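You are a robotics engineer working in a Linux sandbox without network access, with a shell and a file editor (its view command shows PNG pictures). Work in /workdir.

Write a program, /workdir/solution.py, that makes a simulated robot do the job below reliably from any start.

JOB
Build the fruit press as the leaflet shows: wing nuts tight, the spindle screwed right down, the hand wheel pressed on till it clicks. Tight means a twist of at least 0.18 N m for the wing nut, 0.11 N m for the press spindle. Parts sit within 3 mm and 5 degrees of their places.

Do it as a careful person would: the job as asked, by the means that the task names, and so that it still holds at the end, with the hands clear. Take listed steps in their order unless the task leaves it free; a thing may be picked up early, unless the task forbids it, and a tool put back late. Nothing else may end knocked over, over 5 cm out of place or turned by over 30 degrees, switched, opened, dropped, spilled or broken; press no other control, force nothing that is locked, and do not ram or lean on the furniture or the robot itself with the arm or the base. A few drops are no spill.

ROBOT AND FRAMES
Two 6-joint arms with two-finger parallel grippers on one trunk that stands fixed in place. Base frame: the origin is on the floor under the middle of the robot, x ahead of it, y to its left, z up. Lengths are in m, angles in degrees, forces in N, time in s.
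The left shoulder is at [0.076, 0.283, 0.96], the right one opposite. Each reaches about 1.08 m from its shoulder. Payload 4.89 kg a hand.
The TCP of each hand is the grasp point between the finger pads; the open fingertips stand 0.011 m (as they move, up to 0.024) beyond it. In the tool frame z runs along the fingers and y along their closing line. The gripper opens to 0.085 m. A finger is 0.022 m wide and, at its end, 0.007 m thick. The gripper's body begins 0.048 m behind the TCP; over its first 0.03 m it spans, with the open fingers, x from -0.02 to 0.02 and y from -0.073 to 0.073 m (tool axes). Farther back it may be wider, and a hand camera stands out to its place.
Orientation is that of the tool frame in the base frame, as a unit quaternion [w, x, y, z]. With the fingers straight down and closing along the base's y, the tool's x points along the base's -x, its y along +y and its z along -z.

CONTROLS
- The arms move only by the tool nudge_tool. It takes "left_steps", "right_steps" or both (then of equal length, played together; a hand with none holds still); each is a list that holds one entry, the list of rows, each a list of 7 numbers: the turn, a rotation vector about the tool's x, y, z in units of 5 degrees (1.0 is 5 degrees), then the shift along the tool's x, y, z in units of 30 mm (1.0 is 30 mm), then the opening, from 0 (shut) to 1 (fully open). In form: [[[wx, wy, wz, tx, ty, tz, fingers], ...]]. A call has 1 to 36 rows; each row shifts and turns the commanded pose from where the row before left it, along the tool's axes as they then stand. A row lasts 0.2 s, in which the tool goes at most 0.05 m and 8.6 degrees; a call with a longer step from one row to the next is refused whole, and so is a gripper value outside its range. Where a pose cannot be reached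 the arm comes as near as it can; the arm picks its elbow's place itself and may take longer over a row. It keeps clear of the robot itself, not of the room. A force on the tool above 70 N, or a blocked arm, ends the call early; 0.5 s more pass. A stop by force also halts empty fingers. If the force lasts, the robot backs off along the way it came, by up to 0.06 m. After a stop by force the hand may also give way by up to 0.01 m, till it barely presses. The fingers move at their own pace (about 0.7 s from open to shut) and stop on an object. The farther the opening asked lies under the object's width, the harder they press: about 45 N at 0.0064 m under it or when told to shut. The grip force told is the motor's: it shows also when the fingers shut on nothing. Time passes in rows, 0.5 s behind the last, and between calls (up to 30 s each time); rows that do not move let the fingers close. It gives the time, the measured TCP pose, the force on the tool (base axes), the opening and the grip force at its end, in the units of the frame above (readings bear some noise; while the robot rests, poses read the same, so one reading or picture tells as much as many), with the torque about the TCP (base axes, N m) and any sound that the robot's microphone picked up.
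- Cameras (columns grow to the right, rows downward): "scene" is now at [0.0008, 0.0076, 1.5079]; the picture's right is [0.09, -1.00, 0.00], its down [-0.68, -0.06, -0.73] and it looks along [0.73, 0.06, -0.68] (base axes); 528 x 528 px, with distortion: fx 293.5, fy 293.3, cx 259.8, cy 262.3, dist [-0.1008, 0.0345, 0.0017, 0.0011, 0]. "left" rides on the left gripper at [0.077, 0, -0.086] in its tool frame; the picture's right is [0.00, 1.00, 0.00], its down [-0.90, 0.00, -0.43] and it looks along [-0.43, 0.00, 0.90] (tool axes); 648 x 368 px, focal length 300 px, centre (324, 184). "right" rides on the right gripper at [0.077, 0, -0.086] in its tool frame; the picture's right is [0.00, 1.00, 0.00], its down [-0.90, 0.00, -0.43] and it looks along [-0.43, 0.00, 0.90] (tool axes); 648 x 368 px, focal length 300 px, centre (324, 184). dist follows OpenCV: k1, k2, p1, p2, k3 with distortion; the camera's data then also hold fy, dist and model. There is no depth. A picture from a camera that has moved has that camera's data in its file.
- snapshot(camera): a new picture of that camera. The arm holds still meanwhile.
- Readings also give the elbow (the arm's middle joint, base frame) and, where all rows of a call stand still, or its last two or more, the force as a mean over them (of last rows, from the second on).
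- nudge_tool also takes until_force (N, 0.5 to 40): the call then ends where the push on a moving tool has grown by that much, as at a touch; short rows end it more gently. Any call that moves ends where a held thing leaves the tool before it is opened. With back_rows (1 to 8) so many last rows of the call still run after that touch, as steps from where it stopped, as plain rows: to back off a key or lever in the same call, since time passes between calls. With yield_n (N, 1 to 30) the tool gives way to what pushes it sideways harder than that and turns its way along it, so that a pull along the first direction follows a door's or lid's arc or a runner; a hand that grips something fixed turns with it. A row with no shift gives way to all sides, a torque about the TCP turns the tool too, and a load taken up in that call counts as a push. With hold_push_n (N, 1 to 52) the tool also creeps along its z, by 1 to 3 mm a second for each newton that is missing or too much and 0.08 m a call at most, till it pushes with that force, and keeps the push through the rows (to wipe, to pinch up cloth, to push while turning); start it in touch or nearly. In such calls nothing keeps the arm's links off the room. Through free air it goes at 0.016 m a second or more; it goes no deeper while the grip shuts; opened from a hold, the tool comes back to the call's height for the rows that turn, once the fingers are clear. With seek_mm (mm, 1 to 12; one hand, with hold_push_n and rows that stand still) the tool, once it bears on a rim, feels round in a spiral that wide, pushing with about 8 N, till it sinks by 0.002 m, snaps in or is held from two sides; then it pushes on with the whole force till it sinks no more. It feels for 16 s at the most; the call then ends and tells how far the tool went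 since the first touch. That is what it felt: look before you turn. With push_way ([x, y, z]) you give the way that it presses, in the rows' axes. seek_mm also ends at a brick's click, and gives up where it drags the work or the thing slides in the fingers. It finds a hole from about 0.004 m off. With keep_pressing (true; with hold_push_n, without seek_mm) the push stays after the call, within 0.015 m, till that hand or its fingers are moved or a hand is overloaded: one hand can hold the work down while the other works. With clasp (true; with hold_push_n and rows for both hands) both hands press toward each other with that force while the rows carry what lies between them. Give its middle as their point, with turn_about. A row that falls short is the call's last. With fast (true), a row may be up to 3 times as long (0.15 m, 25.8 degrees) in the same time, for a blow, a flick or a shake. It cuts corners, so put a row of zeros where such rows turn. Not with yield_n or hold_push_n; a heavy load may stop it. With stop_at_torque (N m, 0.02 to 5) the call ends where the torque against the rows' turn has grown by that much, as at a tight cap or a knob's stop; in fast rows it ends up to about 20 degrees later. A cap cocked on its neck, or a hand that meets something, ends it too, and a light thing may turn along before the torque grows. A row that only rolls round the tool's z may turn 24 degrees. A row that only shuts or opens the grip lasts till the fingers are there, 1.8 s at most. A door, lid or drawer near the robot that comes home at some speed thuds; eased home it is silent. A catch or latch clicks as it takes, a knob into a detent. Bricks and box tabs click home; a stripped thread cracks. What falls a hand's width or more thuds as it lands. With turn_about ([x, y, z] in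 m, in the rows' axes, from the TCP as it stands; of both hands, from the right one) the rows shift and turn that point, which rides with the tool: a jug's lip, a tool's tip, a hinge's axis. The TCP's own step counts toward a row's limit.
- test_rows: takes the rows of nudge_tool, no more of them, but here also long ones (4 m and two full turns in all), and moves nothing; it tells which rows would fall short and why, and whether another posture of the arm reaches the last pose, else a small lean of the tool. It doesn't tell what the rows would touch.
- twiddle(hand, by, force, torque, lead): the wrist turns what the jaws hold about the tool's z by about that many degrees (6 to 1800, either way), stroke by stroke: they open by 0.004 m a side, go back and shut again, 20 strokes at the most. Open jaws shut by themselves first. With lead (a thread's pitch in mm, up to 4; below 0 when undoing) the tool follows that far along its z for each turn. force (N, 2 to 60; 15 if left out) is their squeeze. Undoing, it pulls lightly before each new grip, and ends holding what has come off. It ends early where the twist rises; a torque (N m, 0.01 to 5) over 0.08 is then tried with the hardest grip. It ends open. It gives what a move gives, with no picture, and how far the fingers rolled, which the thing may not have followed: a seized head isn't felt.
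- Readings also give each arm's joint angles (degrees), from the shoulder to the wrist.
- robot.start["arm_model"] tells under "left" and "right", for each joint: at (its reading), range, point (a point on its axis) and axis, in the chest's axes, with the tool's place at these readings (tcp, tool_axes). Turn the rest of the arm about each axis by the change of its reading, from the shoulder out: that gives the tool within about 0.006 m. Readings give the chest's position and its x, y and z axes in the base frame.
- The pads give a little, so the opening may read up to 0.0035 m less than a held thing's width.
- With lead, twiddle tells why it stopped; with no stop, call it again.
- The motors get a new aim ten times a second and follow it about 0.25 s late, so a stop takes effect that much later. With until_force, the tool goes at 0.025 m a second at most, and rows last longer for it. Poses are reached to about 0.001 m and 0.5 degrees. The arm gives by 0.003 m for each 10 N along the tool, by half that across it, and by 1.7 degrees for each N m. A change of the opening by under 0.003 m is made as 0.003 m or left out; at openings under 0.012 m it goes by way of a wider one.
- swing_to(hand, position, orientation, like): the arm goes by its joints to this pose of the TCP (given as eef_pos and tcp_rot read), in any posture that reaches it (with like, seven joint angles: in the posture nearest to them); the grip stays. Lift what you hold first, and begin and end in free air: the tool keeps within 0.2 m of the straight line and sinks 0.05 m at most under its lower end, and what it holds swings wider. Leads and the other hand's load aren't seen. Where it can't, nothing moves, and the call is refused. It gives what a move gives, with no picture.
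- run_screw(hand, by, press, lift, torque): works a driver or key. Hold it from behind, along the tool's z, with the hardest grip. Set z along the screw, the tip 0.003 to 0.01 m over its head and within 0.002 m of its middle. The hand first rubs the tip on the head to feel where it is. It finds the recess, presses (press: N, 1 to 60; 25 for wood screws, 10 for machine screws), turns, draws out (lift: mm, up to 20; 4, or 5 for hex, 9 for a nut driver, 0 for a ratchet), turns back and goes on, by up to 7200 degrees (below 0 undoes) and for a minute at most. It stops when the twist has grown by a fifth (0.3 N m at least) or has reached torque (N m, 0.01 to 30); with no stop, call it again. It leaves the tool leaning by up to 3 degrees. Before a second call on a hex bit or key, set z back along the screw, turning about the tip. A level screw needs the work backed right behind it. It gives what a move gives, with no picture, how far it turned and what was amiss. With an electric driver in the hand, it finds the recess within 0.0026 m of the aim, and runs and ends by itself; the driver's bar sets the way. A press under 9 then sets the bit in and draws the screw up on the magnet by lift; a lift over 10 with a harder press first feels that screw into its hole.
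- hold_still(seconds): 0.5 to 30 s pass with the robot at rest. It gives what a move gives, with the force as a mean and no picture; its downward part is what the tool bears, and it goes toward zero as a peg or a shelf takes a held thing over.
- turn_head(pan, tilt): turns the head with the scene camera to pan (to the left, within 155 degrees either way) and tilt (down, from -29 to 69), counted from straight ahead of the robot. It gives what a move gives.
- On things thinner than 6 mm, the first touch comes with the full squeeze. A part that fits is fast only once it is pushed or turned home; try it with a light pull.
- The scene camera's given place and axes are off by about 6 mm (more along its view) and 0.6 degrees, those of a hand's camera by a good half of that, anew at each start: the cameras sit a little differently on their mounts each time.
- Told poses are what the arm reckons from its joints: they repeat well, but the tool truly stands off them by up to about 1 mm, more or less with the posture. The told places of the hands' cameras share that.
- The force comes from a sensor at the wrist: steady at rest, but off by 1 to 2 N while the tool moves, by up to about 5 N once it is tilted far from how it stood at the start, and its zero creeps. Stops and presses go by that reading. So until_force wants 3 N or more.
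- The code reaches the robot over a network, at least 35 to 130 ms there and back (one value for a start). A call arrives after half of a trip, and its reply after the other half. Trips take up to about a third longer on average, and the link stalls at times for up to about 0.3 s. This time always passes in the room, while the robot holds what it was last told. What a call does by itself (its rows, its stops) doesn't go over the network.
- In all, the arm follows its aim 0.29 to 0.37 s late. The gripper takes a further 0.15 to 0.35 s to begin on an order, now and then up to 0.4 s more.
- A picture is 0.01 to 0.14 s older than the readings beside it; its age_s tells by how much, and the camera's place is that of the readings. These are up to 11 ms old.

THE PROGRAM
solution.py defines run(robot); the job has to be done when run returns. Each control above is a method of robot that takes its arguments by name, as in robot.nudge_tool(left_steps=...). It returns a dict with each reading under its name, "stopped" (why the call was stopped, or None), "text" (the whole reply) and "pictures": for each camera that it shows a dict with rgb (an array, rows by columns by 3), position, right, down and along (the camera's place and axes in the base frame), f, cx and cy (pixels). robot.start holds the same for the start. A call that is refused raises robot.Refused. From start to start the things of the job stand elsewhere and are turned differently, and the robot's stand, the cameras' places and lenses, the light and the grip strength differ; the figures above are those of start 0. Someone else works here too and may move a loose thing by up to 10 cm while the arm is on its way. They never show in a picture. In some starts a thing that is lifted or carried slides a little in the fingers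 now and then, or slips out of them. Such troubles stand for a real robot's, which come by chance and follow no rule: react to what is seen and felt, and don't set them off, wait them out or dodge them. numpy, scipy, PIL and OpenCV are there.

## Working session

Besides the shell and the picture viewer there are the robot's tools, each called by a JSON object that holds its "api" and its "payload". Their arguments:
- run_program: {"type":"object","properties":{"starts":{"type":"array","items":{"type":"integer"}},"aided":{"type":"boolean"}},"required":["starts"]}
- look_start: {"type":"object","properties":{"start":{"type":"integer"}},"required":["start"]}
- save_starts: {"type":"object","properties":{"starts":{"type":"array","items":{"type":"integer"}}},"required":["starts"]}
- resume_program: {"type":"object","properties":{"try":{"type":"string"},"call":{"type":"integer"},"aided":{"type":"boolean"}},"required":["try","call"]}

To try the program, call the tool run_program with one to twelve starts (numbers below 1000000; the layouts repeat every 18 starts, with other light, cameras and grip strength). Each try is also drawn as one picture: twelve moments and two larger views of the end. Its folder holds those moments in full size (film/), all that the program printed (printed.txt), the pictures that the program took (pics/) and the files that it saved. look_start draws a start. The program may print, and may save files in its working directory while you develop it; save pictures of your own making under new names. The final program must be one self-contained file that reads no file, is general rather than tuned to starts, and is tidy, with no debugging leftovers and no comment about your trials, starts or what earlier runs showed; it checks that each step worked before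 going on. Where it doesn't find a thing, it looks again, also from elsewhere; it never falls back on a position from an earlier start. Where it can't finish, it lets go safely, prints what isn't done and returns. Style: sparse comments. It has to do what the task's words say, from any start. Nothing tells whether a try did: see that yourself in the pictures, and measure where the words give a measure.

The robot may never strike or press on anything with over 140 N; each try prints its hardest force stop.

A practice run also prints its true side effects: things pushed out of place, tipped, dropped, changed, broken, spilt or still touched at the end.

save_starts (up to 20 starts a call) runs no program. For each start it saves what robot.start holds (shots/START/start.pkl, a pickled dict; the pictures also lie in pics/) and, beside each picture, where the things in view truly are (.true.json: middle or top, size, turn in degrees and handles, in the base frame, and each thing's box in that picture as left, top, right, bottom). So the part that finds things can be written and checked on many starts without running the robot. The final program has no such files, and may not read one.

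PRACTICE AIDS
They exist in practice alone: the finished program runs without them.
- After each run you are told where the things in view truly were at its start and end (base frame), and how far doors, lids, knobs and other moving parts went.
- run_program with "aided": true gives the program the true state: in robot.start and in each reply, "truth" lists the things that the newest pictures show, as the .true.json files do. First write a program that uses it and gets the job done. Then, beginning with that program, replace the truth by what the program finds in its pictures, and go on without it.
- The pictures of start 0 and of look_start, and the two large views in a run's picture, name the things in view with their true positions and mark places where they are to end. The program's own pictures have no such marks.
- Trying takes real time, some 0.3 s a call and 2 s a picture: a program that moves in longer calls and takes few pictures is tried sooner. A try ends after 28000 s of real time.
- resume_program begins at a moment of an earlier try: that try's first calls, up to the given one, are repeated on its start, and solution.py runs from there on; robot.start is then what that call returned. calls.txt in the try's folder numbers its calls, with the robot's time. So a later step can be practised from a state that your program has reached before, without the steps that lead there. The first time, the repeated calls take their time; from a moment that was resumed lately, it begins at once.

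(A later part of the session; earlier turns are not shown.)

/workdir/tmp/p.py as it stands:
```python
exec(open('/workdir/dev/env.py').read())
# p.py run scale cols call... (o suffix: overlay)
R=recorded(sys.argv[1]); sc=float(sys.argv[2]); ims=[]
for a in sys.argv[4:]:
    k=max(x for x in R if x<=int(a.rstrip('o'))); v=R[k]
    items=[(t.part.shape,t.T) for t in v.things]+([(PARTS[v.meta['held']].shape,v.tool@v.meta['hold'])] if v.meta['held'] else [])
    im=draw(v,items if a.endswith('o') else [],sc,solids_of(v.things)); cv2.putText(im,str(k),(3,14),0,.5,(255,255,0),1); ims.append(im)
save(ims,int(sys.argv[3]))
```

```bash
cd /workdir; python tmp/p.py 023_start1 1.5 2 343o 345o && cp tmp/a.png tmp/a1.png; python tmp/p.py 023_start3 1.5 2 310o 312o && cp tmp/a.png tmp/a3.png; ls runs/023_start1 runs/023_start1/film; sed -n 246,330p runs/023_start1/log.txt | grep -v trim | cut -c1-200
```

```text
runs/023_start1:
calls.txt
film
film.png
log.txt
pics
printed.txt
solution.py
state_1.pkl
state_10.pkl
state_11.pkl
state_12.pkl
state_13.pkl
state_14.pkl
state_15.pkl
state_16.pkl
state_17.pkl
state_18.pkl
state_19.pkl
state_2.pkl
state_20.pkl
state_3.pkl
state_4.pkl
state_5.pkl
state_6.pkl
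state_7.pkl
state_8.pkl
state_9.pkl
state_survey.pkl
views.pkl

runs/023_start1/film:
00_0s.png
01_61s.png
02_108s.png
03_227s.png
04_370s.png
05_515s.png
06_795s.png
07_1058s.png
08_1308s.png
09_1614s.png
10_1890s.png
11_2259s.png
832 #341 plan stave stage left 7.54 w33 -30 [682.2 372.1 770.3] y99.2 t29.8 -> [676.3 362.4 837.0] y-120.0 t60.0
839 #343   refit stave 0.58 0.61 | 0.68 0.69 [-0.77 -0.35  0.12] [-0.02 -0.03 -0.04] [-0.91 -0.78  0.09] [-0.17 -0.34 -0.12]
843 #345   refit stave 0.59 0.64 | 0.70 0.71 [-0.11 -0.19  0.07] [-0.08 -0.05 -0.12] [ 0.06 -0.7   0.02] [-0.22 -0.75 -0.02]
850 #348   shut 0.0 [-0.4  2.3  5.9] [ 0.06 -0.09  0.02] [1.74 1.81 3.61] [ 0.17 -0.15 -0.09]
850 #348 TROUBLE Mishap('the stave was not gripped')
906 #375   found 0 rack [817.5 511.1 739.2] y-0.9 t0.1 0.73
906 #375   found 0 leaflet [1025.4 567.7 741.9] y1.9 t1.1 0.49
906 #375   found 0 hoop [876.3 555.2 749.3] y-0.0 t0.1 0.76
906 #375   found 0 spacer tube [841.4 420.8 749.3] y0.0 t0.1 0.68
906 #375   found 0 spacer tube [911.7 419.9 749.1] y0.0 t0.3 0.64
906 #375   found 0 stave [1106.2 309.9 750.1] y89.9 t1.0 0.35
933 #383   confirm stave [1164.8 284.6 770.1] y67.7 t0.6 0.11 true-est [-330.1  -64.2    7.4] tilt 0 vs 0.6
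933 #383   found 1 stave [572.8 504.9 743.7] y-32.1 t89.7 0.65
961 #391   confirm stave [572.8 505.4 743.9] y11.5 t89.6 0.69 true-est [-0.5 -0.1  0.7] tilt 90 vs 89.6
961 #391   found 1 stave [694.5 272.3 744.5] y89.6 t89.7 0.59
978 #399   confirm stave [694.5 272.4 744.2] y17.1 t90.0 0.61 true-est [-0.7  0.3  0.8] tilt 90 vs 90.0
978 #399   found 1 stave [726.5 280.3 745.3] y-8.5 t89.8 0.36
978 #399 plan stave stage left 4.97 w33 0 [672.4 365.8 768.5] y102.7 t30.0 -> [675.4 360.9 836.0] y-120.0 t60.0
1004 #402   refit stave 0.77 0.77 | 0.82 0.82 [ 0.43 -0.38  0.06] [0.   0.01 0.15] [ 0.74 -1.03 -0.04] [-0.19  0.07  0.29]
1008 #404   refit stave 0.76 0.79 | 0.84 0.85 [ 0.18 -0.24 -0.06] [-0.02  0.01  0.1 ] [ 0.43 -1.23 -0.49] [-0.33  0.32  0.09]
1016 #407   shut 33.2 [ 0.2  1.1 -0.2] [-0.16  0.02 -0.05] [-0.62 -0.4  -1.1 ] [-0.17  0.05  0.09]
1016 #407   way out [-0.02  0.01  0.  ]
1020 #408   lifted 33.2 False [-0.5  0.   0.5] [ 0.06 -0.03  0.03]
1020 #409   hold 0.72 | 0.83 0.81 0.83 n115 [-0.58  0.07  0.14] [-0.09  0.11 -0.25] true-est [-0.1  1.3  0.8] tilt 90 vs 89.9
1034 #412   hold 0.68 | 0.78 0.79 0.78 n119 [-0.19  0.02  0.35] [ 0.03 -0.2   0.01] true-est [0.4 0.5 2.1] tilt 180 vs 0.5
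1038 #414   bring [-0.34 -0.53  0.08] [ 0.4   0.08 -0.31]
1040 #415    resync left [-0.1 -0.4  4.7] [0. 0. 0.] stopped in row 9 (left hand): the force on the tool changed by as much as was asked; the comman [0.3 0.6 0.9]
1040 #415   sink 5 3 True [0.3 0.6 0.9] [-0.04 -0.06  0.  ] z -1.8
1044 #417 plan stave  left 0.03 w10 0 [663.3 339.9 840.5] y150.0 t0.0 -> [723.2 256.4 879.0] y-126.0 t0.0
1050 #419   refit stave 0.64 0.66 | 0.72 0.73 [ 0.3   0.39 -0.  ] [-0.04  0.03  0.04] [ 0.42  0.52 -0.06] [-0.03  0.04  0.73]
1053 #421   refit stave 0.58 0.58 | 0.70 0.70 [ 0.26  0.06 -0.01] [-0.05  0.03  0.12] [ 0.4   0.05 -0.1 ] [-0.06  0.01  0.49]
1060 #424   shut 10.0 [ 0.1 -0.1  0.1] [0.03 0.03 0.  ] [ 0.56 -1.01  0.42] [-0.17 -0.11 -0.07]
1064 #425   lifted 10.0 False [ 0.7 -0.2 -0.1] [ 0.02  0.1  -0.05]
1064 #426   hold 0.61 | 0.77 0.78 0.77 n115 [-0.12  0.15  0.32] [-0.23 -0.09  0.02] true-est [-1.2  0.   0.7] tilt 180 vs 0.2
1074 #429   hold 0.77 | 0.84 0.84 0.84 n110 [-0.03 -0.24  0.01] [0.12 0.19 0.19] true-est [-1.1 -1.1  0.1] tilt 180 vs 0.4
1074 #429   base 0.67 0.67 n392 [-0.05  0.07  0.01] [-0.    0.    0.13] [-0.05  0.06  0.01] [0.   0.   0.14]
1077 #431   bring [0.09 0.18 0.21] [ 0.07  0.4  -0.28]
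1077 #432   hold 0.79 | 0.86 0.87 0.86 n108 [-0.04 -0.12  0.22] [0.06 0.06 0.17] true-est [-0.5 -1.1  0.5] tilt 180 vs 0.3
1077 #432   base 0.66 0.66 n368 [0.02 0.09 0.01] [-0.    0.    0.02] [0.02 0.09 0.01] [0.   0.   0.02]
1080 #434   bring [-0.22  0.49  0.65] [ 0.16  0.42 -0.09]
1086 #435    resync left [1.09 0.6  8.8 ] [-0.11 -0.52  0.09] stopped in row 29 (left hand): the force on the tool changed by as much as was asked; the comma [ 0.6 -0.2  1.3]
1086 #435   sink 22 8 True [ 0.6 -0.2  1.3] [ 0.06 -0.14  0.04] z 37.5
1090 #438   base 0.66 0.66 n436 [ 0.23 -0.28  0.02] [ 0.    0.   -0.01] [ 0.24 -0.29  0.02] [-0.    0.   -0.01]
1090 #438   locate stave 0.91 0.93 | 0.94 0.95 n127 [-0.22 -0.07 -0.56] [ 0.09 -0.03  0.35] [ 0.12  0.36 -1.43] [ 0.14 -0.07  0.39] true-est [-0.3 -0.1 -1. ] tilt 180 vs 0.1
1090 #438 checkpoint 10 --------------------
1090 #438 plan stave stage left 4.62 w33 0 [659.9 547.7 770.6] y-154.2 t29.6 -> [626.0 532.8 837.0] y150.0 t60.0
1095 #440   refit stave 0.79 0.81 | 0.87 0.87 [ 0.02  0.04 -0.07] [ 0.01 -0.02 -0.1 ] [-0.03  0.13 -0.47] [ 0.15 -0.28 -0.22]
1099 #442   refit stave 0.77 0.79 | 0.89 0.89 [-0.43  0.05 -0.09] [ 0.01 -0.01 -0.07] [-0.58 -0.04 -0.48] [ 0.12 -0.06 -0.08]
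1106 #445   shut 32.8 [-0.2  0.1 -0.3] [-0.01 -0.02  0.01] [-0.17  0.06  0.24] [-0.    0.3  -0.03]
1110 #446   lifted 32.8 False [-0.7 -0.9  0.5] [ 0.12 -0.15 -0.07]
1110 #447   hold 0.69 | 0.79 0.78 0.79 n100 [-0.29  0.15  0.33] [-0.15 -0.11  0.22] true-est [-0.2 -0.1  1.2] tilt 90 vs 89.5
1123 #450   hold 0.72 | 0.82 0.82 0.82 n102 [-0.06 -0.22  0.24] [ 0.03  0.01 -0.17] true-est [-2.2  0.7  0.5] tilt 179 vs 0.1
1127 #452   bring [-0.13 -0.36 -0.23] [ 0.16 -0.04  0.  ]
1129 #453    resync left [ 0.62 -0.31  6.5 ] [-0.16  0.04 -0.  ] stopped in row 9 (left hand): the force on the tool changed by as much as was asked; the comman [ 1.3 -0.1 -0.8]
1129 #453   sink 5 3 True [ 1.3 -0.1 -0.8] [-0.13 -0.1  -0.11] z 0.1
1132 #455 plan stave  left 0.06 w10 0 [648.5 519.8 840.5] y-120.0 t0.0 -> [711.6 219.7 879.0] y90.2 t0.1
1140 #457   refit stave 0.64 0.66 | 0.73 0.75 [-0.72  0.61 -0.  ] [-0.02 -0.02 -0.07] [-0.99  1.04 -0.06] [0.05 0.01 1.01]
1144 #459   refit stave 0.55 0.56 | 0.69 0.70 [-0.42  0.44  0.  ] [-0.02 -0.01 -0.02] [-0.92  0.58 -0.05] [0.03 0.28 0.94]
1151 #462   shut 10.0 [ 0.2 -0.1  0.2] [0.02 0.02 0.  ] [0.4  0.79 1.4 ] [-0.17  0.17 -0.17]
1154 #463   lifted 10.0 False [ 0.3 -0.1 -1. ] [ 0.    0.04 -0.02]
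1154 #464   hold 0.61 | 0.73 0.71 0.73 n110 [-0.6   0.04 -0.25] [-0.19 -0.08  0.13] true-est [-0.1 -0.6  0.2] tilt 180 vs 0.2
1165 #467   hold 0.71 | 0.83 0.85 0.83 n87 [ 0.58 -0.09  0.62] [-0.08 -0.03  0.26] true-est [ 0.1 -0.5  0.5] tilt 180 vs 0.4
1165 #467   base 0.63 0.62 n263 [-0.21  0.27  0.01] [-0.    0.   -0.09] [-0.22  0.27  0.  ] [-0.    0.   -0.19]
1169 #470   bring [ 0.55 -0.35  0.01] [-0.02  0.14 -0.17]
```

View /workdir/tmp/a1.png

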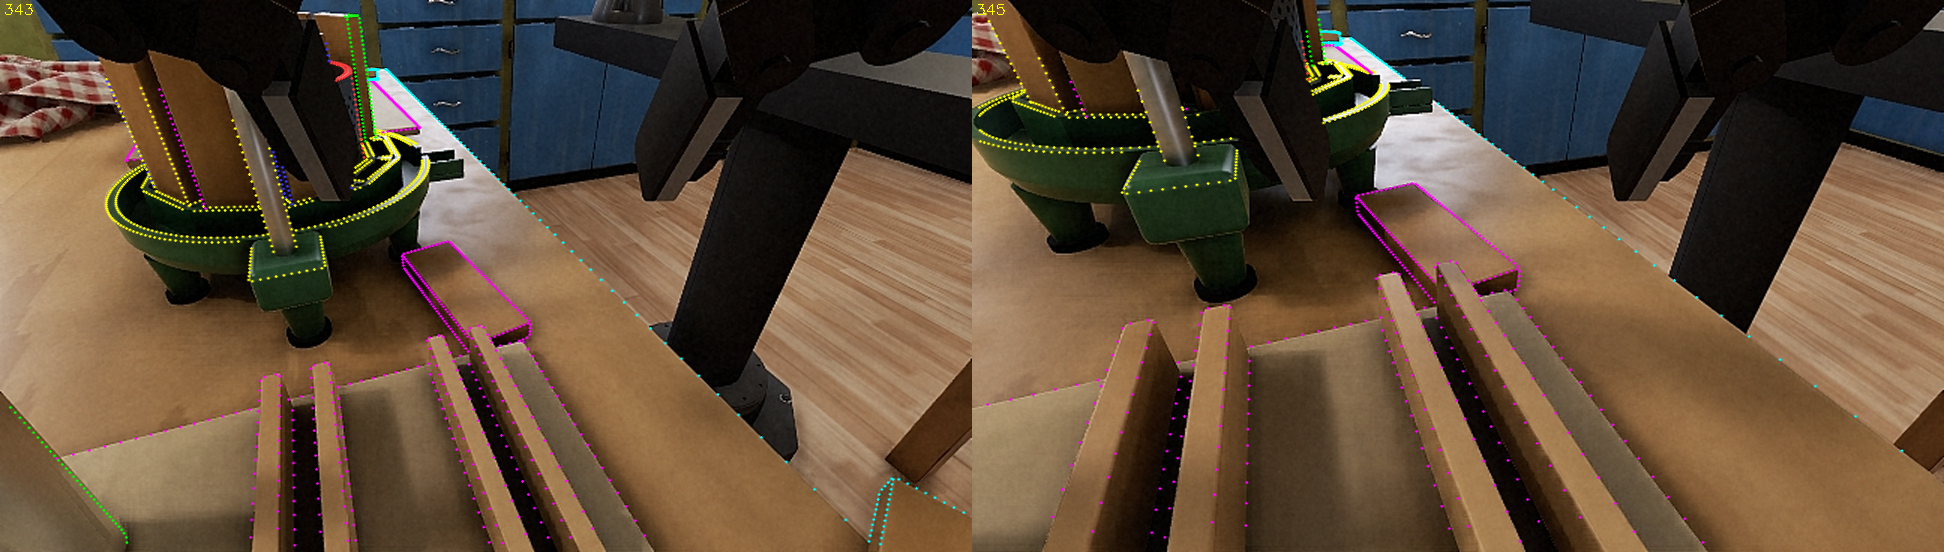

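```bash
cd /workdir; python tmp/p.py 023_start4 1.5 2 338o 340o 338 340 && cp tmp/a.png tmp/a1.png; grep -v trim runs/023_start4/log.txt | sed -n '1,45p' | cut -c1-160;  grep -v trim runs/023_start4/log.txt | awk '$1>=800 && $1<1100' | cut -c1-200 | head -50
```

```text
10 #5    resync left [-0.71 53.76  0.19] [0.   0.   3.66]  [-0.6  0.8 -0.3]
10 #6 base [761.4 201.2 740.9] y-3.3 t0.1 0.8202630873773714
12 #7    resync left [ 251.6 -474.7  -47.3] [  0.     0.   -47.66]  [-0.4  1.1 -0.2]
13 #8    resync right [-174.46 -146.13   51.89] [ -2.78   7.58 -42.62]  [0.1 0.2 0. ]
15 #10    resync right [-145.04  -86.18   29.32] [   8.2    28.45 -112.6 ]  [0.2 0.2 0.1]
16 #12    resync right [-190.47 -153.23   49.27] [-12.15  -8.57 167.37]  [ 0.1  0.  -0.1]
17 #14    resync right [-182.33 -159.4    25.04] [-14.48  -3.97 126.8 ]  [ 0.   0.1 -0.2]
18 #16    resync right [-134.28 -140.47   32.68] [-18.66   8.63  46.17]  [0.  0.1 0. ]
18 #17 calib right [763.3 201.1 740.0] y-3.4 t0.0 0.74 [ 0.05  1.56 -4.21] [0.11 0.19 0.06]
20 #18    resync right [-282.6   -82.35   32.03] [-23.84  -0.39 113.2 ]  [ 0.2  0.3 -0.1]
21 #20    resync right [-318.94   94.71   40.21] [ -9.96   0.66 125.58]  [0.  0.3 0. ]
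22 #22    resync right [-293.01  269.98   54.71] [ -0.14  -0.05 137.1 ]  [0.  0.2 0. ]
36 #28    resync right [   2.85 -153.99    3.61] [  0.07  -0.09 -10.48]  [ 0.  -0.3  0. ]
37 #30    resync right [  16.66 -131.27    3.71] [   0.15    0.06 -159.07]  [ 0.1 -0.5  0.4]
56 #40    resync right [  18.4  -108.76    8.54] [-3.34  7.03 -6.88]  [ 0.  -0.5  0.6]
56 #41   found 0 table [950.7 218.3 738.7] y0.1 t0.3 0.63
56 #41   found 0 tray [774.5 -86.0 739.8] y-1.7 t0.2 0.36
56 #41   found 0 crossbar [884.7 -89.2 762.7] y178.1 t0.6 0.60
56 #41   found 0 strainer [701.5 -12.1 751.0] y-0.0 t0.5 0.55
56 #41   found 0 hand wheel [807.4 -161.4 750.7] y0.0 t0.3 0.56
56 #41   found 0 spindle [810.6 -68.6 751.3] y0.0 t1.3 0.51
56 #41   found 0 wing nut [835.2 12.6 750.2] y89.3 t1.9 0.62
56 #41   found 0 wing nut [789.7 14.2 750.8] y88.6 t0.5 0.51
56 #41   found 0 plate [649.7 -165.2 751.0] y0.0 t0.5 0.44
76 #42    resync right [132.48 110.48   6.  ] [   1.78    0.53 -107.08] stopped in row 10 (left hand): the force on the tool passed its limit at 89 N (the readi
78 #43    resync right [268.3 395.8 -96.3] [-3.3   5.13 74.54] stopped in row 6 (left hand): the force on the tool passed its limit at 94 N (the readings are  [
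80 #44    resync right [238.8 353.6 -88. ] [-5.13  6.35 61.79] stopped in row 6 (left hand): the force on the tool passed its limit at 90 N (the readings are  [
86 #45    resync right [ 13.1  -6.7 -12. ] [ 1.61 -0.63  2.2 ]  [0.  0.3 0.2]
90 #46    resync left [-24.36 -73.38 -14.91] [-5.96  0.49 -6.93]  [-0.4  0.5  0.3]
95 #51 base [761.5 201.5 740.8] y-3.4 t0.1 0.8294194395114286
139 #64 calib right [763.8 201.4 740.1] y-3.6 t0.0 0.76 [ 0.56 -0.43 -3.02] [-0.21  0.13  0.27]
186 #88   found 0 table [952.7 219.1 739.8] y-0.1 t0.1 0.52
186 #88   found 0 tray [774.6 -85.5 738.8] y-1.9 t0.2 0.46
186 #88   found 0 crossbar [884.3 -89.0 762.1] y178.1 t0.2 0.65
186 #88   found 0 strainer [702.1 -12.9 750.0] y0.0 t0.2 0.54
186 #88   found 0 plate [649.9 -165.1 750.1] y-0.0 t0.5 0.47
186 #88   found 0 hand wheel [807.2 -161.2 750.6] y0.0 t0.6 0.59
186 #88   found 0 spindle [811.5 -67.8 750.6] y0.0 t1.2 0.47
186 #88   found 0 wing nut [835.1 12.5 749.8] y87.7 t1.0 0.53
186 #88   found 0 wing nut [789.7 14.5 750.0] y87.8 t0.6 0.52
241 #101 calib left [763.4 201.9 739.9] y-3.2 t0.0 0.82 [0.67 0.2  1.53] [-0.18  0.02 -0.05]
291 #125   found 0 rack [800.5 525.4 739.3] y0.1 t0.1 0.57
291 #125   found 0 leaflet [1002.3 500.1 742.0] y-7.6 t0.7 0.55
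291 #125   found 0 hoop [858.8 570.4 749.6] y0.0 t0.2 0.66
291 #125   found 0 spacer tube [825.4 435.3 749.5] y-0.0 t0.3 0.61
804 #333    resync left [-0.05  0.02  9.91] [0. 0. 0.] stopped in row 29 (left hand): the force on the tool changed by as much as was asked; the comma [0.3 1.  1.7]
804 #333   sink 23 8 True [0.3 1.  1.7] [-0.15  0.03  0.01] z 37.8
808 #336   base 0.64 0.64 n426 [-0.01 -0.01  0.  ] [-0.    0.    0.01] [-0.01 -0.01  0.  ] [0.   0.   0.01]
808 #336   locate stave 0.91 0.91 | 0.93 0.94 n98 [-0.08 -0.56 -0.42] [ 0.16 -0.26 -0.02] [ 0.07 -0.41 -0.58] [ 0.24 -0.34 -0.04] true-est [-0.2 -0.1 -0.8] tilt 0 vs 0.1
808 #336 checkpoint 10 --------------------
808 #336 plan stave  left 0.88 w10 0 [978.1 366.4 850.0] y82.7 t15.0 -> [701.0 201.4 878.2] y86.7 t15.0
814 #338   refit stave 0.17 0.20 | 0.21 0.22 [-0.32  0.04 -0.  ] [-0.   -0.02 -0.  ] [-0.91  0.13  0.  ] [ 0.03  0.21 -0.92]
814 #338   scattered 0.45 0.53 [7.04 3.15 0.01] [-0.05 -0.19 -0.32]
818 #340   refit stave 0.41 0.60 | 0.51 0.66 [ 0.86 -0.07  0.  ] [-0.    0.01  0.11] [ 3.55 -0.08  0.01] [-0.1  -0.62  0.43]
826 #343   shut 0.0 [ 0.  -0.1  0.1] [ 0.   -0.01 -0.01] [-1.1  -0.21  0.13] [-0.32 -0.5   0.16]
826 #343 TROUBLE Mishap('the stave was not gripped')
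882 #370   found 0 rack [800.7 525.4 739.4] y0.1 t0.2 0.68
882 #370   found 0 leaflet [1002.5 500.1 741.3] y-7.6 t0.6 0.61
882 #370   found 0 hoop [858.9 570.4 749.5] y0.0 t0.1 0.69
882 #370   found 0 spacer tube [825.4 435.2 749.0] y-0.0 t0.2 0.57
882 #370   found 0 spacer tube [895.7 435.2 748.5] y0.0 t0.1 0.56
882 #370   found 1 stave [846.0 278.8 756.1] y176.1 t90.0 0.69
912 #378   confirm stave [845.8 278.9 755.5] y176.2 t89.9 0.73 true-est [-1.  -0.2  0.6] tilt 90 vs 90.1
912 #378   found 1 stave [835.1 280.6 756.8] y176.3 t89.9 0.33
912 #378 plan stave stage left 4.20 w10 0 [850.0 341.1 775.6] y-93.9 t20.1 -> [660.7 349.8 776.7] y-120.0 t20.0
919 #380   refit stave 0.77 0.79 | 0.87 0.87 [ 0.02 -0.27  0.01] [ 0.  -0.   0.1] [ 0.02 -0.56 -0.03] [ 0.02 -0.01  0.14]
923 #382   refit stave 0.71 0.71 | 0.82 0.82 [-0.28 -0.23 -0.01] [-0.   -0.01 -0.02] [-0.29 -0.27 -0.04] [ 0.   -0.   -0.02]
931 #385   shut 9.9 [ 0.2 -0.1  0. ] [0.02 0.02 0.  ] [ 0.18 -0.71  0.29] [-0.12  0.07  0.21]
935 #386   lifted 9.9 False [ 0.  -0.5 -1.1] [ 0.02 -0.02 -0.01]
935 #387   hold 0.62 | 0.77 0.77 0.77 n86 [-0.03 -0.27  0.1 ] [ 0.06  0.01 -0.2 ] true-est [-0.   0.4  1.8] tilt 90 vs 90.1
949 #390   hold 0.61 | 0.71 0.71 0.71 n86 [ 0.02  0.25 -0.1 ] [ 0.02 -0.01  0.1 ] true-est [-0.2  0.3  1.3] tilt 90 vs 90.0
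952 #391   bring [-0.03 -0.39  0.34] [-0.03  0.04 -0.07]
954 #392    resync left [-0.35  0.72  5.01] [ 0.03 -0.04  0.07] stopped in row 9 (left hand): the force on the tool changed by as much as was asked; the comman [-0.4  1.2  1.4]
954 #392   sink 5 3 True [-0.4  1.2  1.4] [-0.17 -0.02  0.05] z 15.1
958 #394 plan stave stage left 2.14 w10 0 [630.6 297.7 769.9] y-120.0 t30.0 -> [664.9 343.6 832.7] y-150.0 t60.0
965 #396   refit stave 0.70 0.72 | 0.80 0.79 [-0.38  0.16 -0.02] [-0.02 -0.02  0.08] [-0.7  -0.48  0.09] [-0.08 -0.38  0.12]
969 #398   refit stave 0.65 0.68 | 0.75 0.76 [-0.21 -0.03 -0.04] [-0.02 -0.02  0.04] [-0.61 -0.98  0.14] [-0.08 -0.48  0.02]
976 #401   shut 9.9 [-0.2 -0.3  0.2] [ 0.04 -0.03 -0.01] [ 0.78 -0.35  0.01] [ 0.01 -0.14  0.14]
980 #402   lifted 9.9 False [ 0.   0.5 -1. ] [-0.01 -0.03 -0.02]
980 #403   hold 0.65 | 0.81 0.81 0.81 n68 [-0.4  -0.24 -0.04] [0.   0.1  0.13] true-est [-0.5  0.1  0.3] tilt 90 vs 89.7
993 #406   hold 0.63 | 0.75 0.77 0.75 n66 [-0.08  0.13  0.24] [ 0.    0.07 -0.01] true-est [-0.6  0.1  0. ] tilt 0 vs 0.4
996 #407   bring [ 0.35 -0.06  0.64] [ 0.18 -0.32  0.24]
998 #408    resync left [0.29 0.21 6.17] [-0.22  0.31 -0.09] stopped in row 8 (left hand): the force on the tool changed by as much as was asked; the comman [ 1.9 -0.4  0.9]
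998 #408   sink 5 3 True [ 1.9 -0.4  0.9] [ 0.03  0.11 -0.12] z -0.1
1002 #410 plan stave  left 0.06 w10 0 [653.3 336.9 840.5] y-150.0 t0.0 -> [701.3 205.4 878.7] y86.7 t0.1
1007 #412   refit stave 0.51 0.57 | 0.61 0.62 [0.07 0.08 0.  ] [-0.02 -0.01  0.01] [0.2  0.51 0.01] [-0.2   0.06  1.55]
1011 #414   refit stave 0.50 0.51 | 0.59 0.59 [-0.02 -0.03 -0.01] [ 0.01 -0.01  0.03] [ 0.11  0.21 -0.06] [ 0.2  -0.23  0.41]
1018 #417   shut 9.9 [0.1 0.1 0.2] [-0.01  0.   -0.01] [ 0.11 -0.06  0.01] [ 0.13 -0.42 -0.02]
1022 #418   lifted 9.9 False [ 0.8  0.3 -1.2] [-0.04  0.11 -0.02]
1022 #419   hold 0.55 | 0.69 0.65 0.69 n116 [-0.78  0.22  0.03] [-0.1  -0.19 -0.06] true-est [-0.4  0.2  0.1] tilt 0 vs 0.1
1033 #422   hold 0.69 | 0.72 0.81 0.81 n97 [-0.06 -0.01  1.64] [-0.11 -0.04  0.24] true-est [-0.4  0.2  2.1] tilt 0 vs 0.6
1033 #422   base 0.63 0.63 n261 [ 0.    0.38 -0.  ] [-0.    0.    0.02] [ 0.    0.38 -0.  ] [-0.    0.    0.08]
1036 #424   bring [ 0.43  0.32 -0.18] [-0.31  0.18  0.48]
1036 #425   hold 0.77 | 0.87 0.89 0.87 n83 [-0.24 -0.11  0.04] [ 0.02 -0.12  0.16] true-est [-0.7  0.8  1.1] tilt 0 vs 0.5
1036 #425   base 0.62 0.62 n242 [ 0.   -0.09  0.01] [ 0.    0.   -0.02] [ 0.   -0.09  0.01] [-0.    0.   -0.03]
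```

View /workdir/tmp/a1.png

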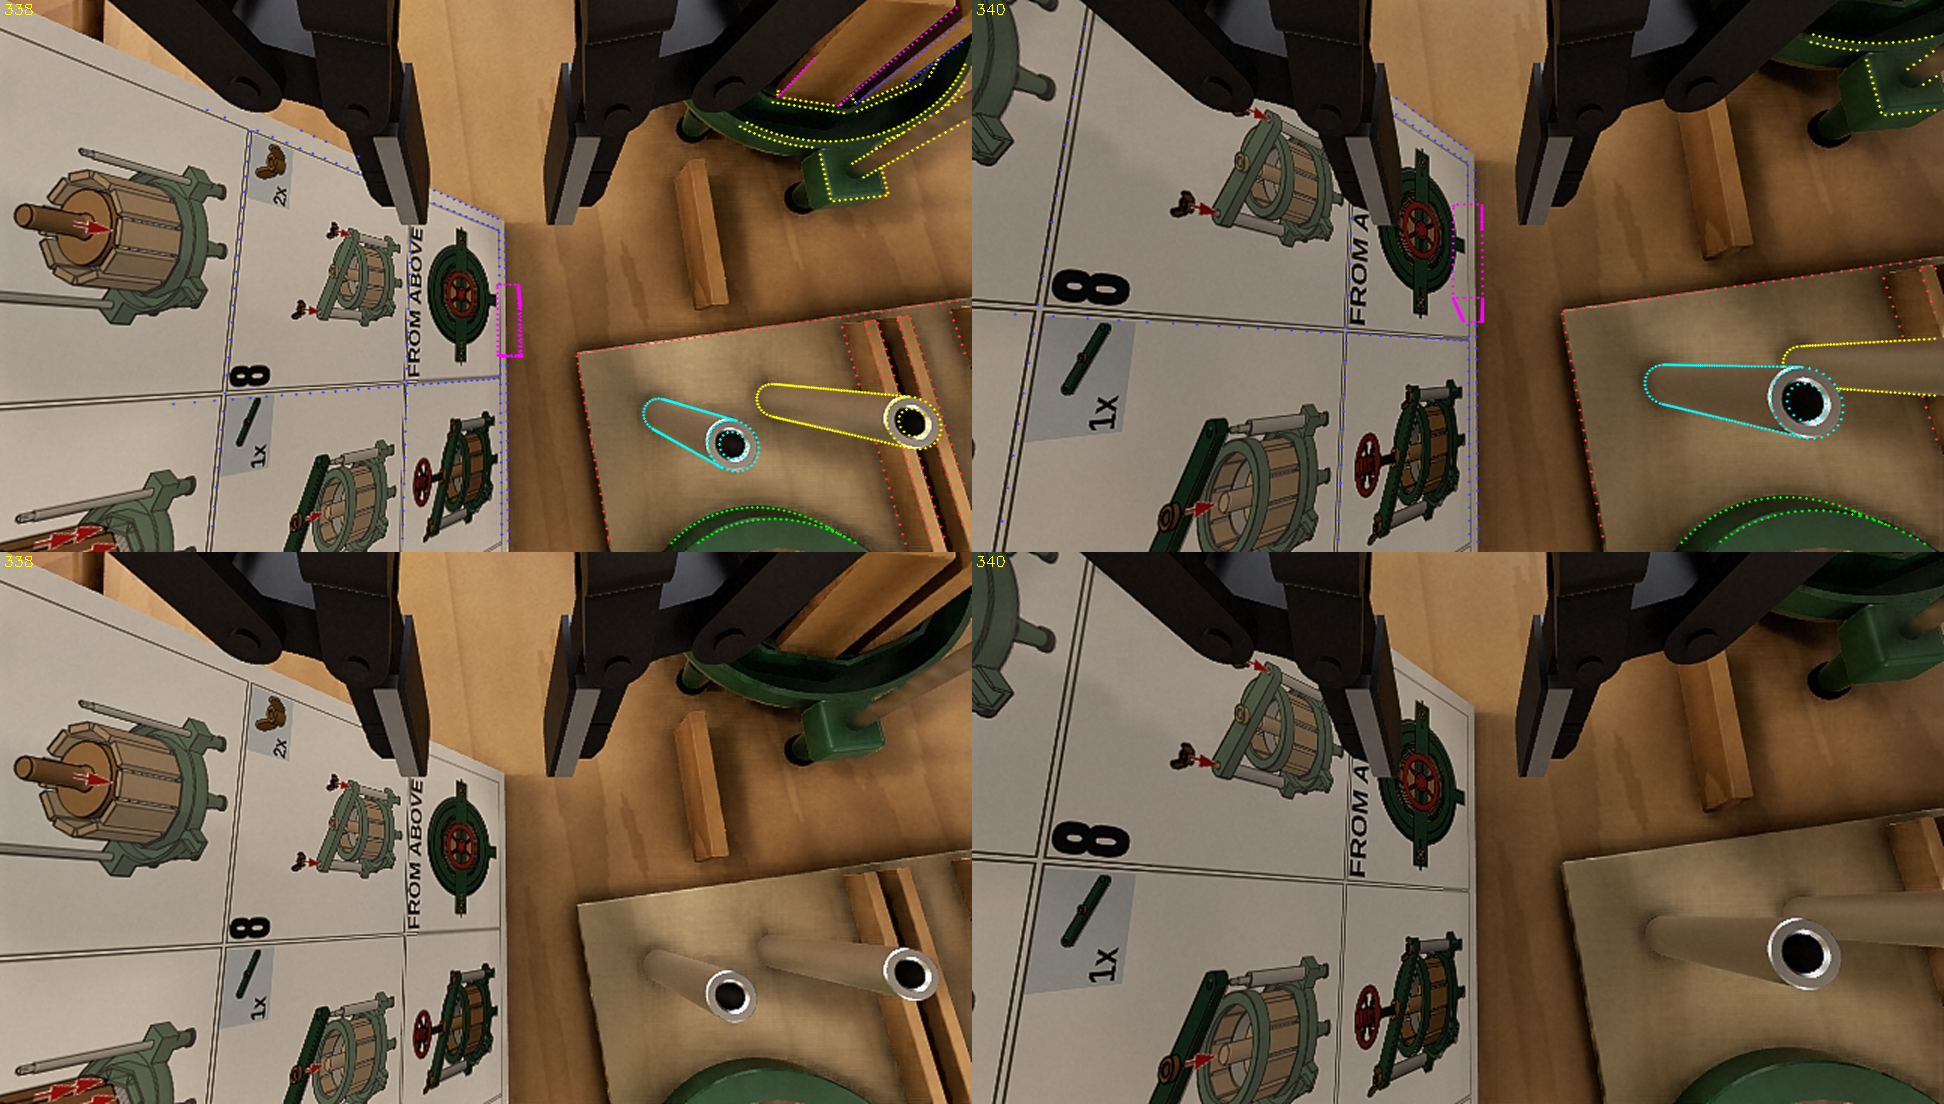

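```bash
cd /workdir; head -20 runs/023_start4/calls.txt | cut -c1-400; sed -n 42,47p runs/023_start4/calls.txt | cut -c1-500;  for s in 0 1 2 3 5 7 8; do echo "== $s"; grep -E "resync" runs/023_start$s/log.txt | grep -v "changed by as much" | grep -v torque | cut -c1-170 | head -8; done; python - <<'E'
import pickle,glob
for s in range(18):
    try: d=pickle.load(open(f'/workdir/shots/{s}/start.pkl','rb'))
    except Exception as e: print(s,e); continue
    print(s,d['left_eef_pos'],d['right_eef_pos'])
E
```

```text
1 4.8 s nudge_tool
2 4.9 s snapshot
3 8.0 s nudge_tool
4 8.1 s snapshot
5 10.2 s nudge_tool
6 10.3 s snapshot
7 12.4 s nudge_tool
8 13.4 s nudge_tool
9 13.6 s snapshot
10 14.6 s nudge_tool
11 14.8 s snapshot
12 15.8 s nudge_tool
13 15.9 s snapshot
14 17.0 s nudge_tool
15 17.1 s snapshot
16 18.2 s nudge_tool
17 18.3 s snapshot
18 19.5 s nudge_tool
19 19.7 s snapshot
20 20.7 s nudge_tool
42 76.5 s nudge_tool
43 78.2 s nudge_tool
44 79.9 s nudge_tool
45 85.8 s nudge_tool
46 89.6 s nudge_tool
47 89.8 s snapshot
== 0
1260 #507    resync right [ 0.6  0.  -3.5] [-0.13  0.1   0.  ] stopped in row 14 (right hand): it sank and bears again, or is held from two sides; the command [-1.4 -0.4 
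1611 #677    resync right [81.29 -7.82  0.39] [-68.1  -14.78 152.04] stopped in row 7 (right hand): the held thing left the tool; the commanded pose is now the meas [-1.3
== 1
10 #5    resync left [-0.14 11.29 -0.51] [ 0.11 -0.02  0.61]  [-0.6  0.3 -1. ]
11 #7    resync left [ 249.9 -514.2  -48.3] [  0.     0.   -50.59]  [-0.7 -0.1 -0.7]
12 #8    resync right [-177.42 -182.84   96.21] [ -4.2   11.42 -42.73]  [ 0.5  0.5 -0.4]
13 #10    resync right [-158.15 -129.39   70.94] [   8.35   28.48 -113.39]  [ 0.7  0.3 -0.4]
14 #12    resync right [-198.12 -188.39   77.1 ] [-16.91 -11.94 166.37]  [ 0.9  0.3 -0.4]
15 #14    resync right [-186.43 -195.74   67.77] [-19.22  -5.19 125.74]  [ 0.9  0.3 -0.5]
16 #16    resync right [-146.78 -186.44   73.57] [-18.59   8.71  45.29]  [ 0.9  0.4 -0.3]
17 #18    resync right [-287.23 -121.93   75.72] [-28.48  -0.37 111.7 ]  [ 0.7  0.4 -0.6]
== 2
2084 #829    resync left [-0.5 -0.3 -1.3] [-0.03 -0.34  0.  ]  [-2.1  0.4 30.6]
2087 #830    resync left [  1.03   0.17 -17.  ] [ 0.04  0.57 -0.  ]  [-0.8  0.4 -0.6]
== 3
1949 #758    resync left [-0.3 -0.4 -1.3] [-0.06 -0.45  0.  ]  [-0.4  0.9 29.5]
1952 #759    resync left [  0.64   0.42 -16.5 ] [0.27 0.31 0.34]  [0.5 0.5 0.1]
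== 5
== 7
1712 #695    resync left [ 0.1  0.6 -2.9] [ 0.01 -0.69  0.  ] stopped in row 14 (left hand): it sank and bears again, or is held from two sides; the commande [-0.3 -0.9  
2166 #847    resync left [-0.4 -0.1 -0.4] [-0.17 -0.56 -0.  ]  [-1.  -0.5 30.1]
2170 #848    resync left [ 0.3  0.3 -1.1] [-0.04 -0.34 -0.01]  [-1.4  0.1 52.7]
2172 #849    resync left [  0.42  -0.88 -28.69] [-0.02  0.92  0.13]  [-1.  -0.8  1.2]
== 8
1786 #703    resync left [-0.4 -0.2 -1.1] [ 0.09 -0.35  0.  ]  [-3.   1.3 29.7]
1788 #704    resync left [  0.87   0.18 -17.8 ] [-0.11  0.12 -0.  ]  [-0.1  0.8 -0.6]
0 [0.5999, 0.3471, 1.0768] [0.5774, -0.1777, 1.1008]
1 [0.5203, 0.4189, 1.1036] [0.5602, 0.0005, 1.0647]
2 [0.5046, 0.4259, 1.1009] [0.5562, -0.0686, 1.0582]
3 [0.5176, 0.3126, 1.0695] [0.5533, -0.0889, 1.0781]
4 [0.4703, 0.4292, 1.0225] [0.5602, 0.0306, 1.0229]
5 [0.479, 0.3867, 1.0563] [0.5438, -0.1326, 1.0946]
6 [0.5762, 0.3723, 1.0696] [0.5589, -0.0397, 1.0622]
7 [0.5795, 0.3713, 1.1028] [0.5449, -0.1305, 1.0748]
8 [0.5871, 0.4103, 1.1171] [0.5526, -0.0929, 1.1187]
9 [0.563, 0.3535, 1.0633] [0.5585, -0.0502, 1.0416]
10 [0.6395, 0.4351, 1.0467] [0.56, -0.0301, 1.0382]
11 [0.5595, 0.4927, 1.0881] [0.5581, -0.0483, 1.0182]
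12 [0.563, 0.3813, 1.0762] [0.5595, -0.0314, 1.0253]
13 [0.551, 0.3176, 1.113] [0.5569, -0.0599, 1.0935]
14 [0.5819, 0.4193, 1.0585] [0.5547, -0.0799, 1.0891]
15 [0.4813, 0.4331, 1.0872] [0.5563, -0.0696, 1.0262]
16 [0.5091, 0.4284, 1.0474] [0.56, -0.0108, 1.0826]
17 [0.6195, 0.4255, 1.0865] [0.5432, -0.1378, 1.1005]
```

View /workdir/runs/023_start4/film.png

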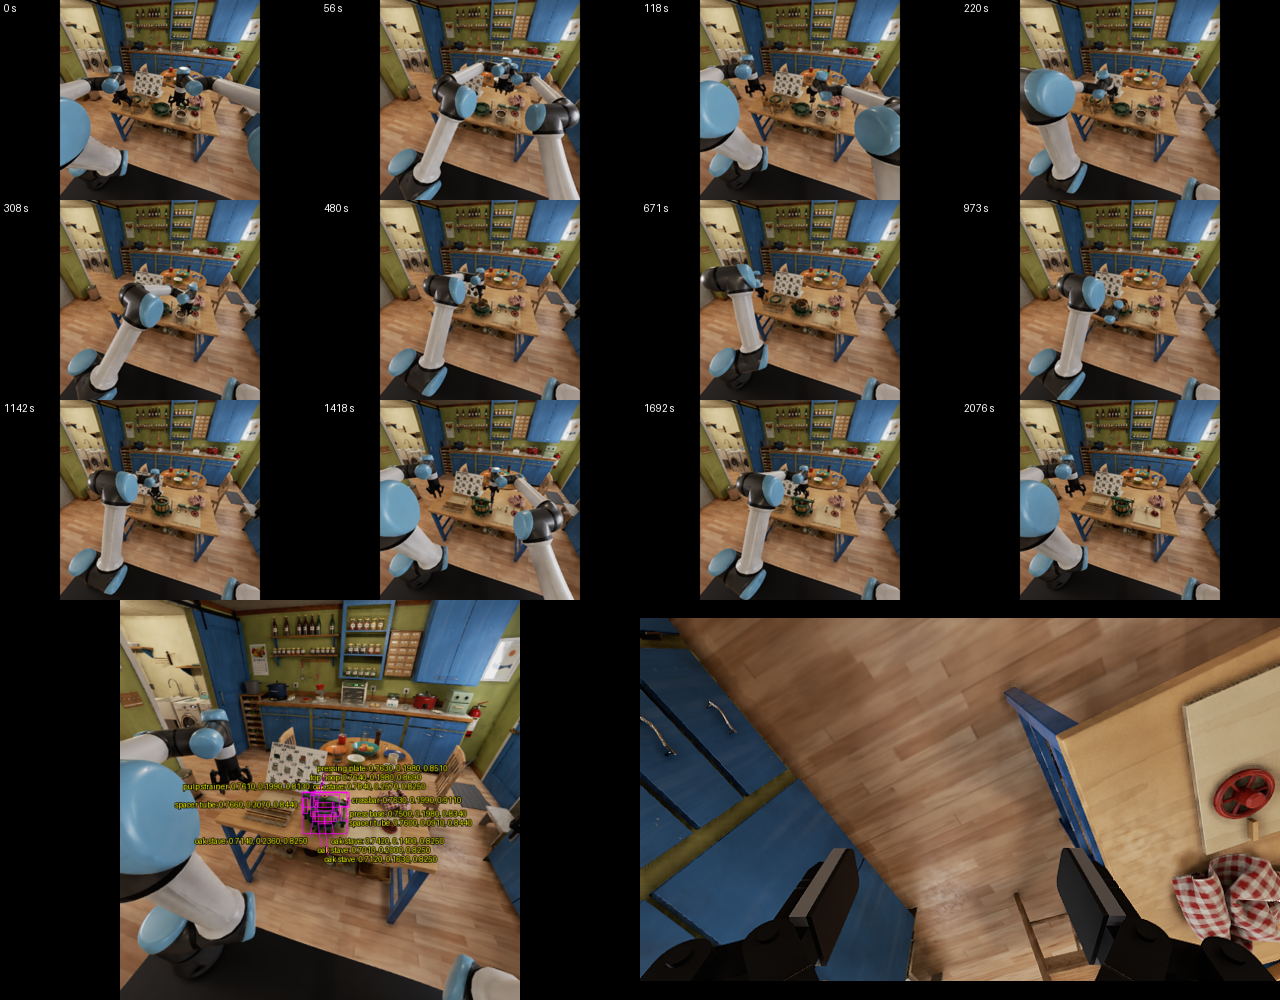

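```bash
cd /workdir; grep -v trim runs/023_start4/log.txt | awk '$1>=1340 && $1<1700' | cut -c1-220 | head -70
```

```text
1340 #550   lifted 17.9 False [-0.2 -0.2 -0.7] [ 0.03 -0.04 -0.03]
1340 #551   hold 0.60 | 0.74 0.72 0.74 n125 [-0.72  0.24 -0.31] [ 0.04  0.   -0.15] no truth
1348 #554   hold 0.46 | 0.61 0.62 0.62 n124 [-0.03  0.11  0.03] [ 0.05 -0.02  0.16] no truth
1348 #554   base 0.58 0.59 n232 [ 0.04 -0.07 -0.  ] [ 0.   -0.    0.14] [ 0.05 -0.08 -0.  ] [0.   0.   0.25]
1350 #555   bring [-0.33  0.49 -0.46] [ 0.23 -0.1  -0.11]
1350 #556   hold 0.48 | 0.64 0.64 0.65 n125 [ 0.14 -0.25 -0.04] [ 0.01 -0.06 -0.37] no truth
1350 #556   base 0.58 0.53 n227 [ 0.13 -0.01 -0.  ] [ 0.   -0.    0.06] [ 0.15 -0.02  0.  ] [-0.    0.   -0.33]
1353 #558   bring [ 0.31 -0.18 -0.5 ] [ 0.31 -0.02  0.05]
1356 #559    resync right [-0.52 -0.49  6.79] [-0.34  0.13 -0.05] stopped in row 10 (right hand): the force on the tool changed by as much as was asked; the comm [0.  0.6 0.2]
1356 #559   sink 8 3 True [0.  0.6 0.2] [-0.06 -0.01  0.04] z 182.5
1359 #560   started [1.7 0.4 3.3] [-0.21 -0.02  0.06] 0.18219703622685673
1363 #563   base 0.63 0.67 n113 [ 0.05 -0.03 -0.  ] [ 0.    0.   -0.01] [ 0.08 -0.05 -0.  ] [ 0.   -0.   -0.99]
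1363 #563   locate wing nut 0.63 0.64 | 0.78 0.79 n129 [-1.01  0.26 -0.49] [-0.1  -0.01  0.93] [-0.99  0.18 -0.42] [-0.75 -0.71  1.02] no truth
1366 #565   base 0.55 0.54 n233 [-0.03 -0.11 -0.01] [ 0.   -0.   -0.07] [ 0.   -0.12 -0.  ] [-0.  -0.  -0.3]
1366 #565   sight [757.1 93.6 921.9] y147.6 t0.0 0.58 0 [-0.42  0.26 -0.63] [0. 0. 0.]
1378 #569   stroke -120 115 -0.01 False [-0.2 -0.3 -0.1]
1380 #571   base 0.36 0.51 n22 [-0.14 -0.23 -0.  ] [ 0.   -0.   -0.06] [ 0.12  0.29 -0.  ] [-0.    0.    2.18]
1380 #571   base 0.56 0.68 n87 [ 0.05 -0.22  0.  ] [ 0.    0.   -0.06] [0.26 1.9  0.  ] [ 0.  -0.  -0.1]
1380 #571   sight [757.1 94.7 922.9] y129.9 t0.0 0.47 0 [-0.45 -0.52  1.02] [0. 0. 0.]
1392 #575   stroke -102 115 0.02 False [-0.9 -0.3  0. ]
1393 #577   base 0.28 0.28 n19 [-0.18  0.85  0.  ] [-0.   -0.   -0.02] [-1.08 -1.    0.  ] [ 0.   -0.    1.69]
1393 #577   base 0.50 0.57 n90 [0.11 0.24 0.  ] [ 0.   -0.   -0.02] [0.17 0.99 0.  ] [ 0.    0.   -0.03]
1393 #577   sight [757.0 95.3 923.3] y-56.1 t0.0 0.47 11 [-0.65 -0.17  0.36] [0. 0. 0.]
1404 #581   stroke -96 115 0.02 False [-1.2 -0.4 -0.3]
1406 #583   base 0.32 0.35 n20 [-0.17  0.72  0.  ] [-0.   -0.   -0.05] [0.01 0.87 0.  ] [-0.   -0.   -0.15]
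1406 #583   base 0.54 0.55 n88 [0.15 0.66 0.  ] [-0.    0.   -0.04] [0.16 0.89 0.  ] [ 0.    0.   -0.05]
1406 #583   sight [757.1 95.8 923.3] y-57.3 t0.0 0.50 11 [-0.67 -0.36 -0.  ] [0. 0. 0.]
1417 #587   stroke -95 115 0.03 False [-1.  -0.9 -0.6]
1418 #589   base 0.25 0.28 n22 [-0.2   0.25  0.  ] [-0.   -0.   -0.04] [-0.32  0.24  0.  ] [-0.   -0.   -0.08]
1418 #589   base 0.53 0.53 n90 [-0.14  0.27  0.  ] [0.   0.   0.01] [-0.15  0.33  0.  ] [0.   0.   0.03]
1418 #589   sight [756.9 96.1 922.7] y-56.6 t0.0 0.47 11 [-0.67 -0.33 -0.58] [0. 0. 0.]
1429 #593   stroke -96 115 0.02 False [-0.7 -0.9  0.1]
1431 #595   base 0.22 0.39 n23 [-0.23  0.05  0.  ] [-0.   -0.   -0.09] [-1.15 -1.84  0.  ] [ 0.   -0.    1.47]
1431 #595   base 0.50 0.52 n91 [-0.07 -0.12  0.  ] [0.   0.   0.01] [-0.19 -0.55  0.  ] [0.   0.   0.09]
1431 #595   sight [756.9 95.9 922.1] y-58.1 t0.0 0.51 11 [-0.67 -0.35 -0.62] [0. 0. 0.]
1441 #599   stroke -94 115 0.02 False [-1.4 -0.6 -0.1]
1443 #601   base 0.15 0.29 n22 [-0.11  0.11  0.  ] [-0. -0.  0.] [-1.74 -1.87  0.  ] [ 0.   -0.    1.65]
1443 #601   base 0.48 0.53 n90 [ 0.16  0.09 -0.  ] [0.   0.   0.02] [ 0.04 -1.34 -0.  ] [ 0.   -0.    0.05]
1443 #601   sight [756.8 96.2 921.7] y131.9 t0.0 0.29 0 [-0.95 -0.16 -0.37] [0. 0. 0.]
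1443 #601 TROUBLE Mishap('the wing nut is not seen on its thread')
1490 #627   found 0 tray [774.7 -85.4 738.8] y-1.9 t0.1 0.69
1490 #627   found 0 hand wheel [807.2 -161.2 750.5] y0.0 t0.3 0.60
1490 #627   found 0 spindle [811.9 -66.1 750.7] y0.0 t1.1 0.57
1490 #627   found 0 wing nut [835.1 12.8 750.2] y87.8 t0.8 0.57
1490 #627 plan wing nut  right 0.42 w18 0 [834.7 12.7 779.6] y87.8 t0.8 -> [757.7 96.3 952.0] y-153.6 t0.0
1518 #629   refit wing nut 0.51 0.53 | 0.66 0.66 [-0.17  0.29 -0.02] [0.   0.01 0.03] [-0.19  0.61 -0.03] [-0.04  0.15  1.42]
1523 #631   refit wing nut 0.55 0.57 | 0.69 0.69 [-0.03  0.16 -0.01] [-0.    0.02  0.14] [-0.08  0.23  0.01] [-0.18  0.06  1.02]
1530 #634   shut 17.9 [0.  0.4 0. ] [-0.05  0.    0.  ] [0.26 0.16 1.23] [ 0.27 -0.15 -0.11]
1534 #635   lifted 17.9 False [ 0.2  0.2 -0.9] [-0.04  0.04 -0.02]
1534 #636   hold 0.48 | 0.66 0.66 0.66 n127 [-0.34  0.31 -0.09] [ 0.05 -0.03 -0.04] no truth
1542 #639   hold 0.52 | 0.46 0.47 0.66 n110 [-4.11  0.11  0.79] [  0.03 -22.76  -0.31] no truth
1542 #639   base 0.30 0.51 n231 [-0.54  0.17 -0.  ] [-0.    0.   -0.16] [-2.57 -3.61  0.  ] [ 0.    0.   -1.63]
1546 #640    resync right [-11.04  -7.23   7.35] [  7.51 -14.8    1.23]  [-0.1  0.5 -1.2]
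1548 #642   bring [ 1.52  1.24 -6.  ] [-7.78 14.98 -1.2 ]
1548 #643   hold 0.50 | 0.65 0.66 0.64 n110 [-0.27  0.02 -0.02] [ 0.08 -0.   -0.13] no truth
1548 #643   base 0.59 0.59 n212 [0.24 0.04 0.  ] [-0.    0.   -0.02] [0.25 0.04 0.  ] [-0.    0.   -0.03]
1551 #644    resync right [-16.64 -10.93   4.17] [  6.95 -13.06   1.25]  [ 0.5  0.7 -1.4]
1552 #645    resync right [-8.37 -6.6   0.4 ] [ 0.14 -0.09 -0.01]  [-0.1  0.5 -1.5]
1553 #646    resync right [-7.72 -5.32 -0.7 ] [0. 0. 0.]  [ 0.3  0.4 -1.1]
1553 #646   bring [ 7.72  5.32 -2.96] [-7.08 13.15 -1.24]
1555 #647    resync right [ 0.2  -1.1  14.36] [-0.14  0.09  0.01] stopped in row 5 (right hand): the force on the tool changed by as much as was asked; the comma [ 0.6 -0.7 -0.5]
1555 #647   sink 10 3 True [ 0.6 -0.7 -0.5] [-0.02  0.    0.04] z 190.5
1570 #648    resync right [ -5.2  -8.5 -19.3] [ 0.22  0.04 -0.15] stopped in row 14 (right hand): it sank and bears again, or is held from two sides; the command [-1.1 -0.6 -0.2]
1570 #648   push 8 {'seek_mm': 4} [-1.1 -0.6 -0.2] ['the right tool went since the first touch: [-0.0053, -0.0079, -0.0179]', 'stops so far: 3, the hardest at 94 N', 'stopped in row 14 (right hand): it sank and bears aga
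1575 #649   started [-10.7   3.2   0.4] [-0.01  0.08  0.21] 0.17015770671137265
1577 #650   HEARD ['heard: thud, thud']
1579 #651   HEARD ['heard: thud']
1579 #652   base 0.41 0.50 n169 [ 1.82 -2.72 -0.  ] [0.   0.   0.01] [ 2.21 -3.16 -0.  ] [-0.    0.    2.32]
1579 #652   locate wing nut 0.19 0.52 | 0.27 0.63 n104 [ 0.31 -0.08  0.09] [-0.01 -0.04  1.83] [3.77 0.1  2.79] [ 0.78 -1.25 -1.5 ] no truth
1596 #660   locate wing nut 0.17 0.21 | 0.25 0.31 n623 [-0.07 -0.39 -0.62] [ 0.19 -0.03 -0.9 ] [1.56 0.39 5.55] [ 0.31  1.6  -0.25] no truth
```

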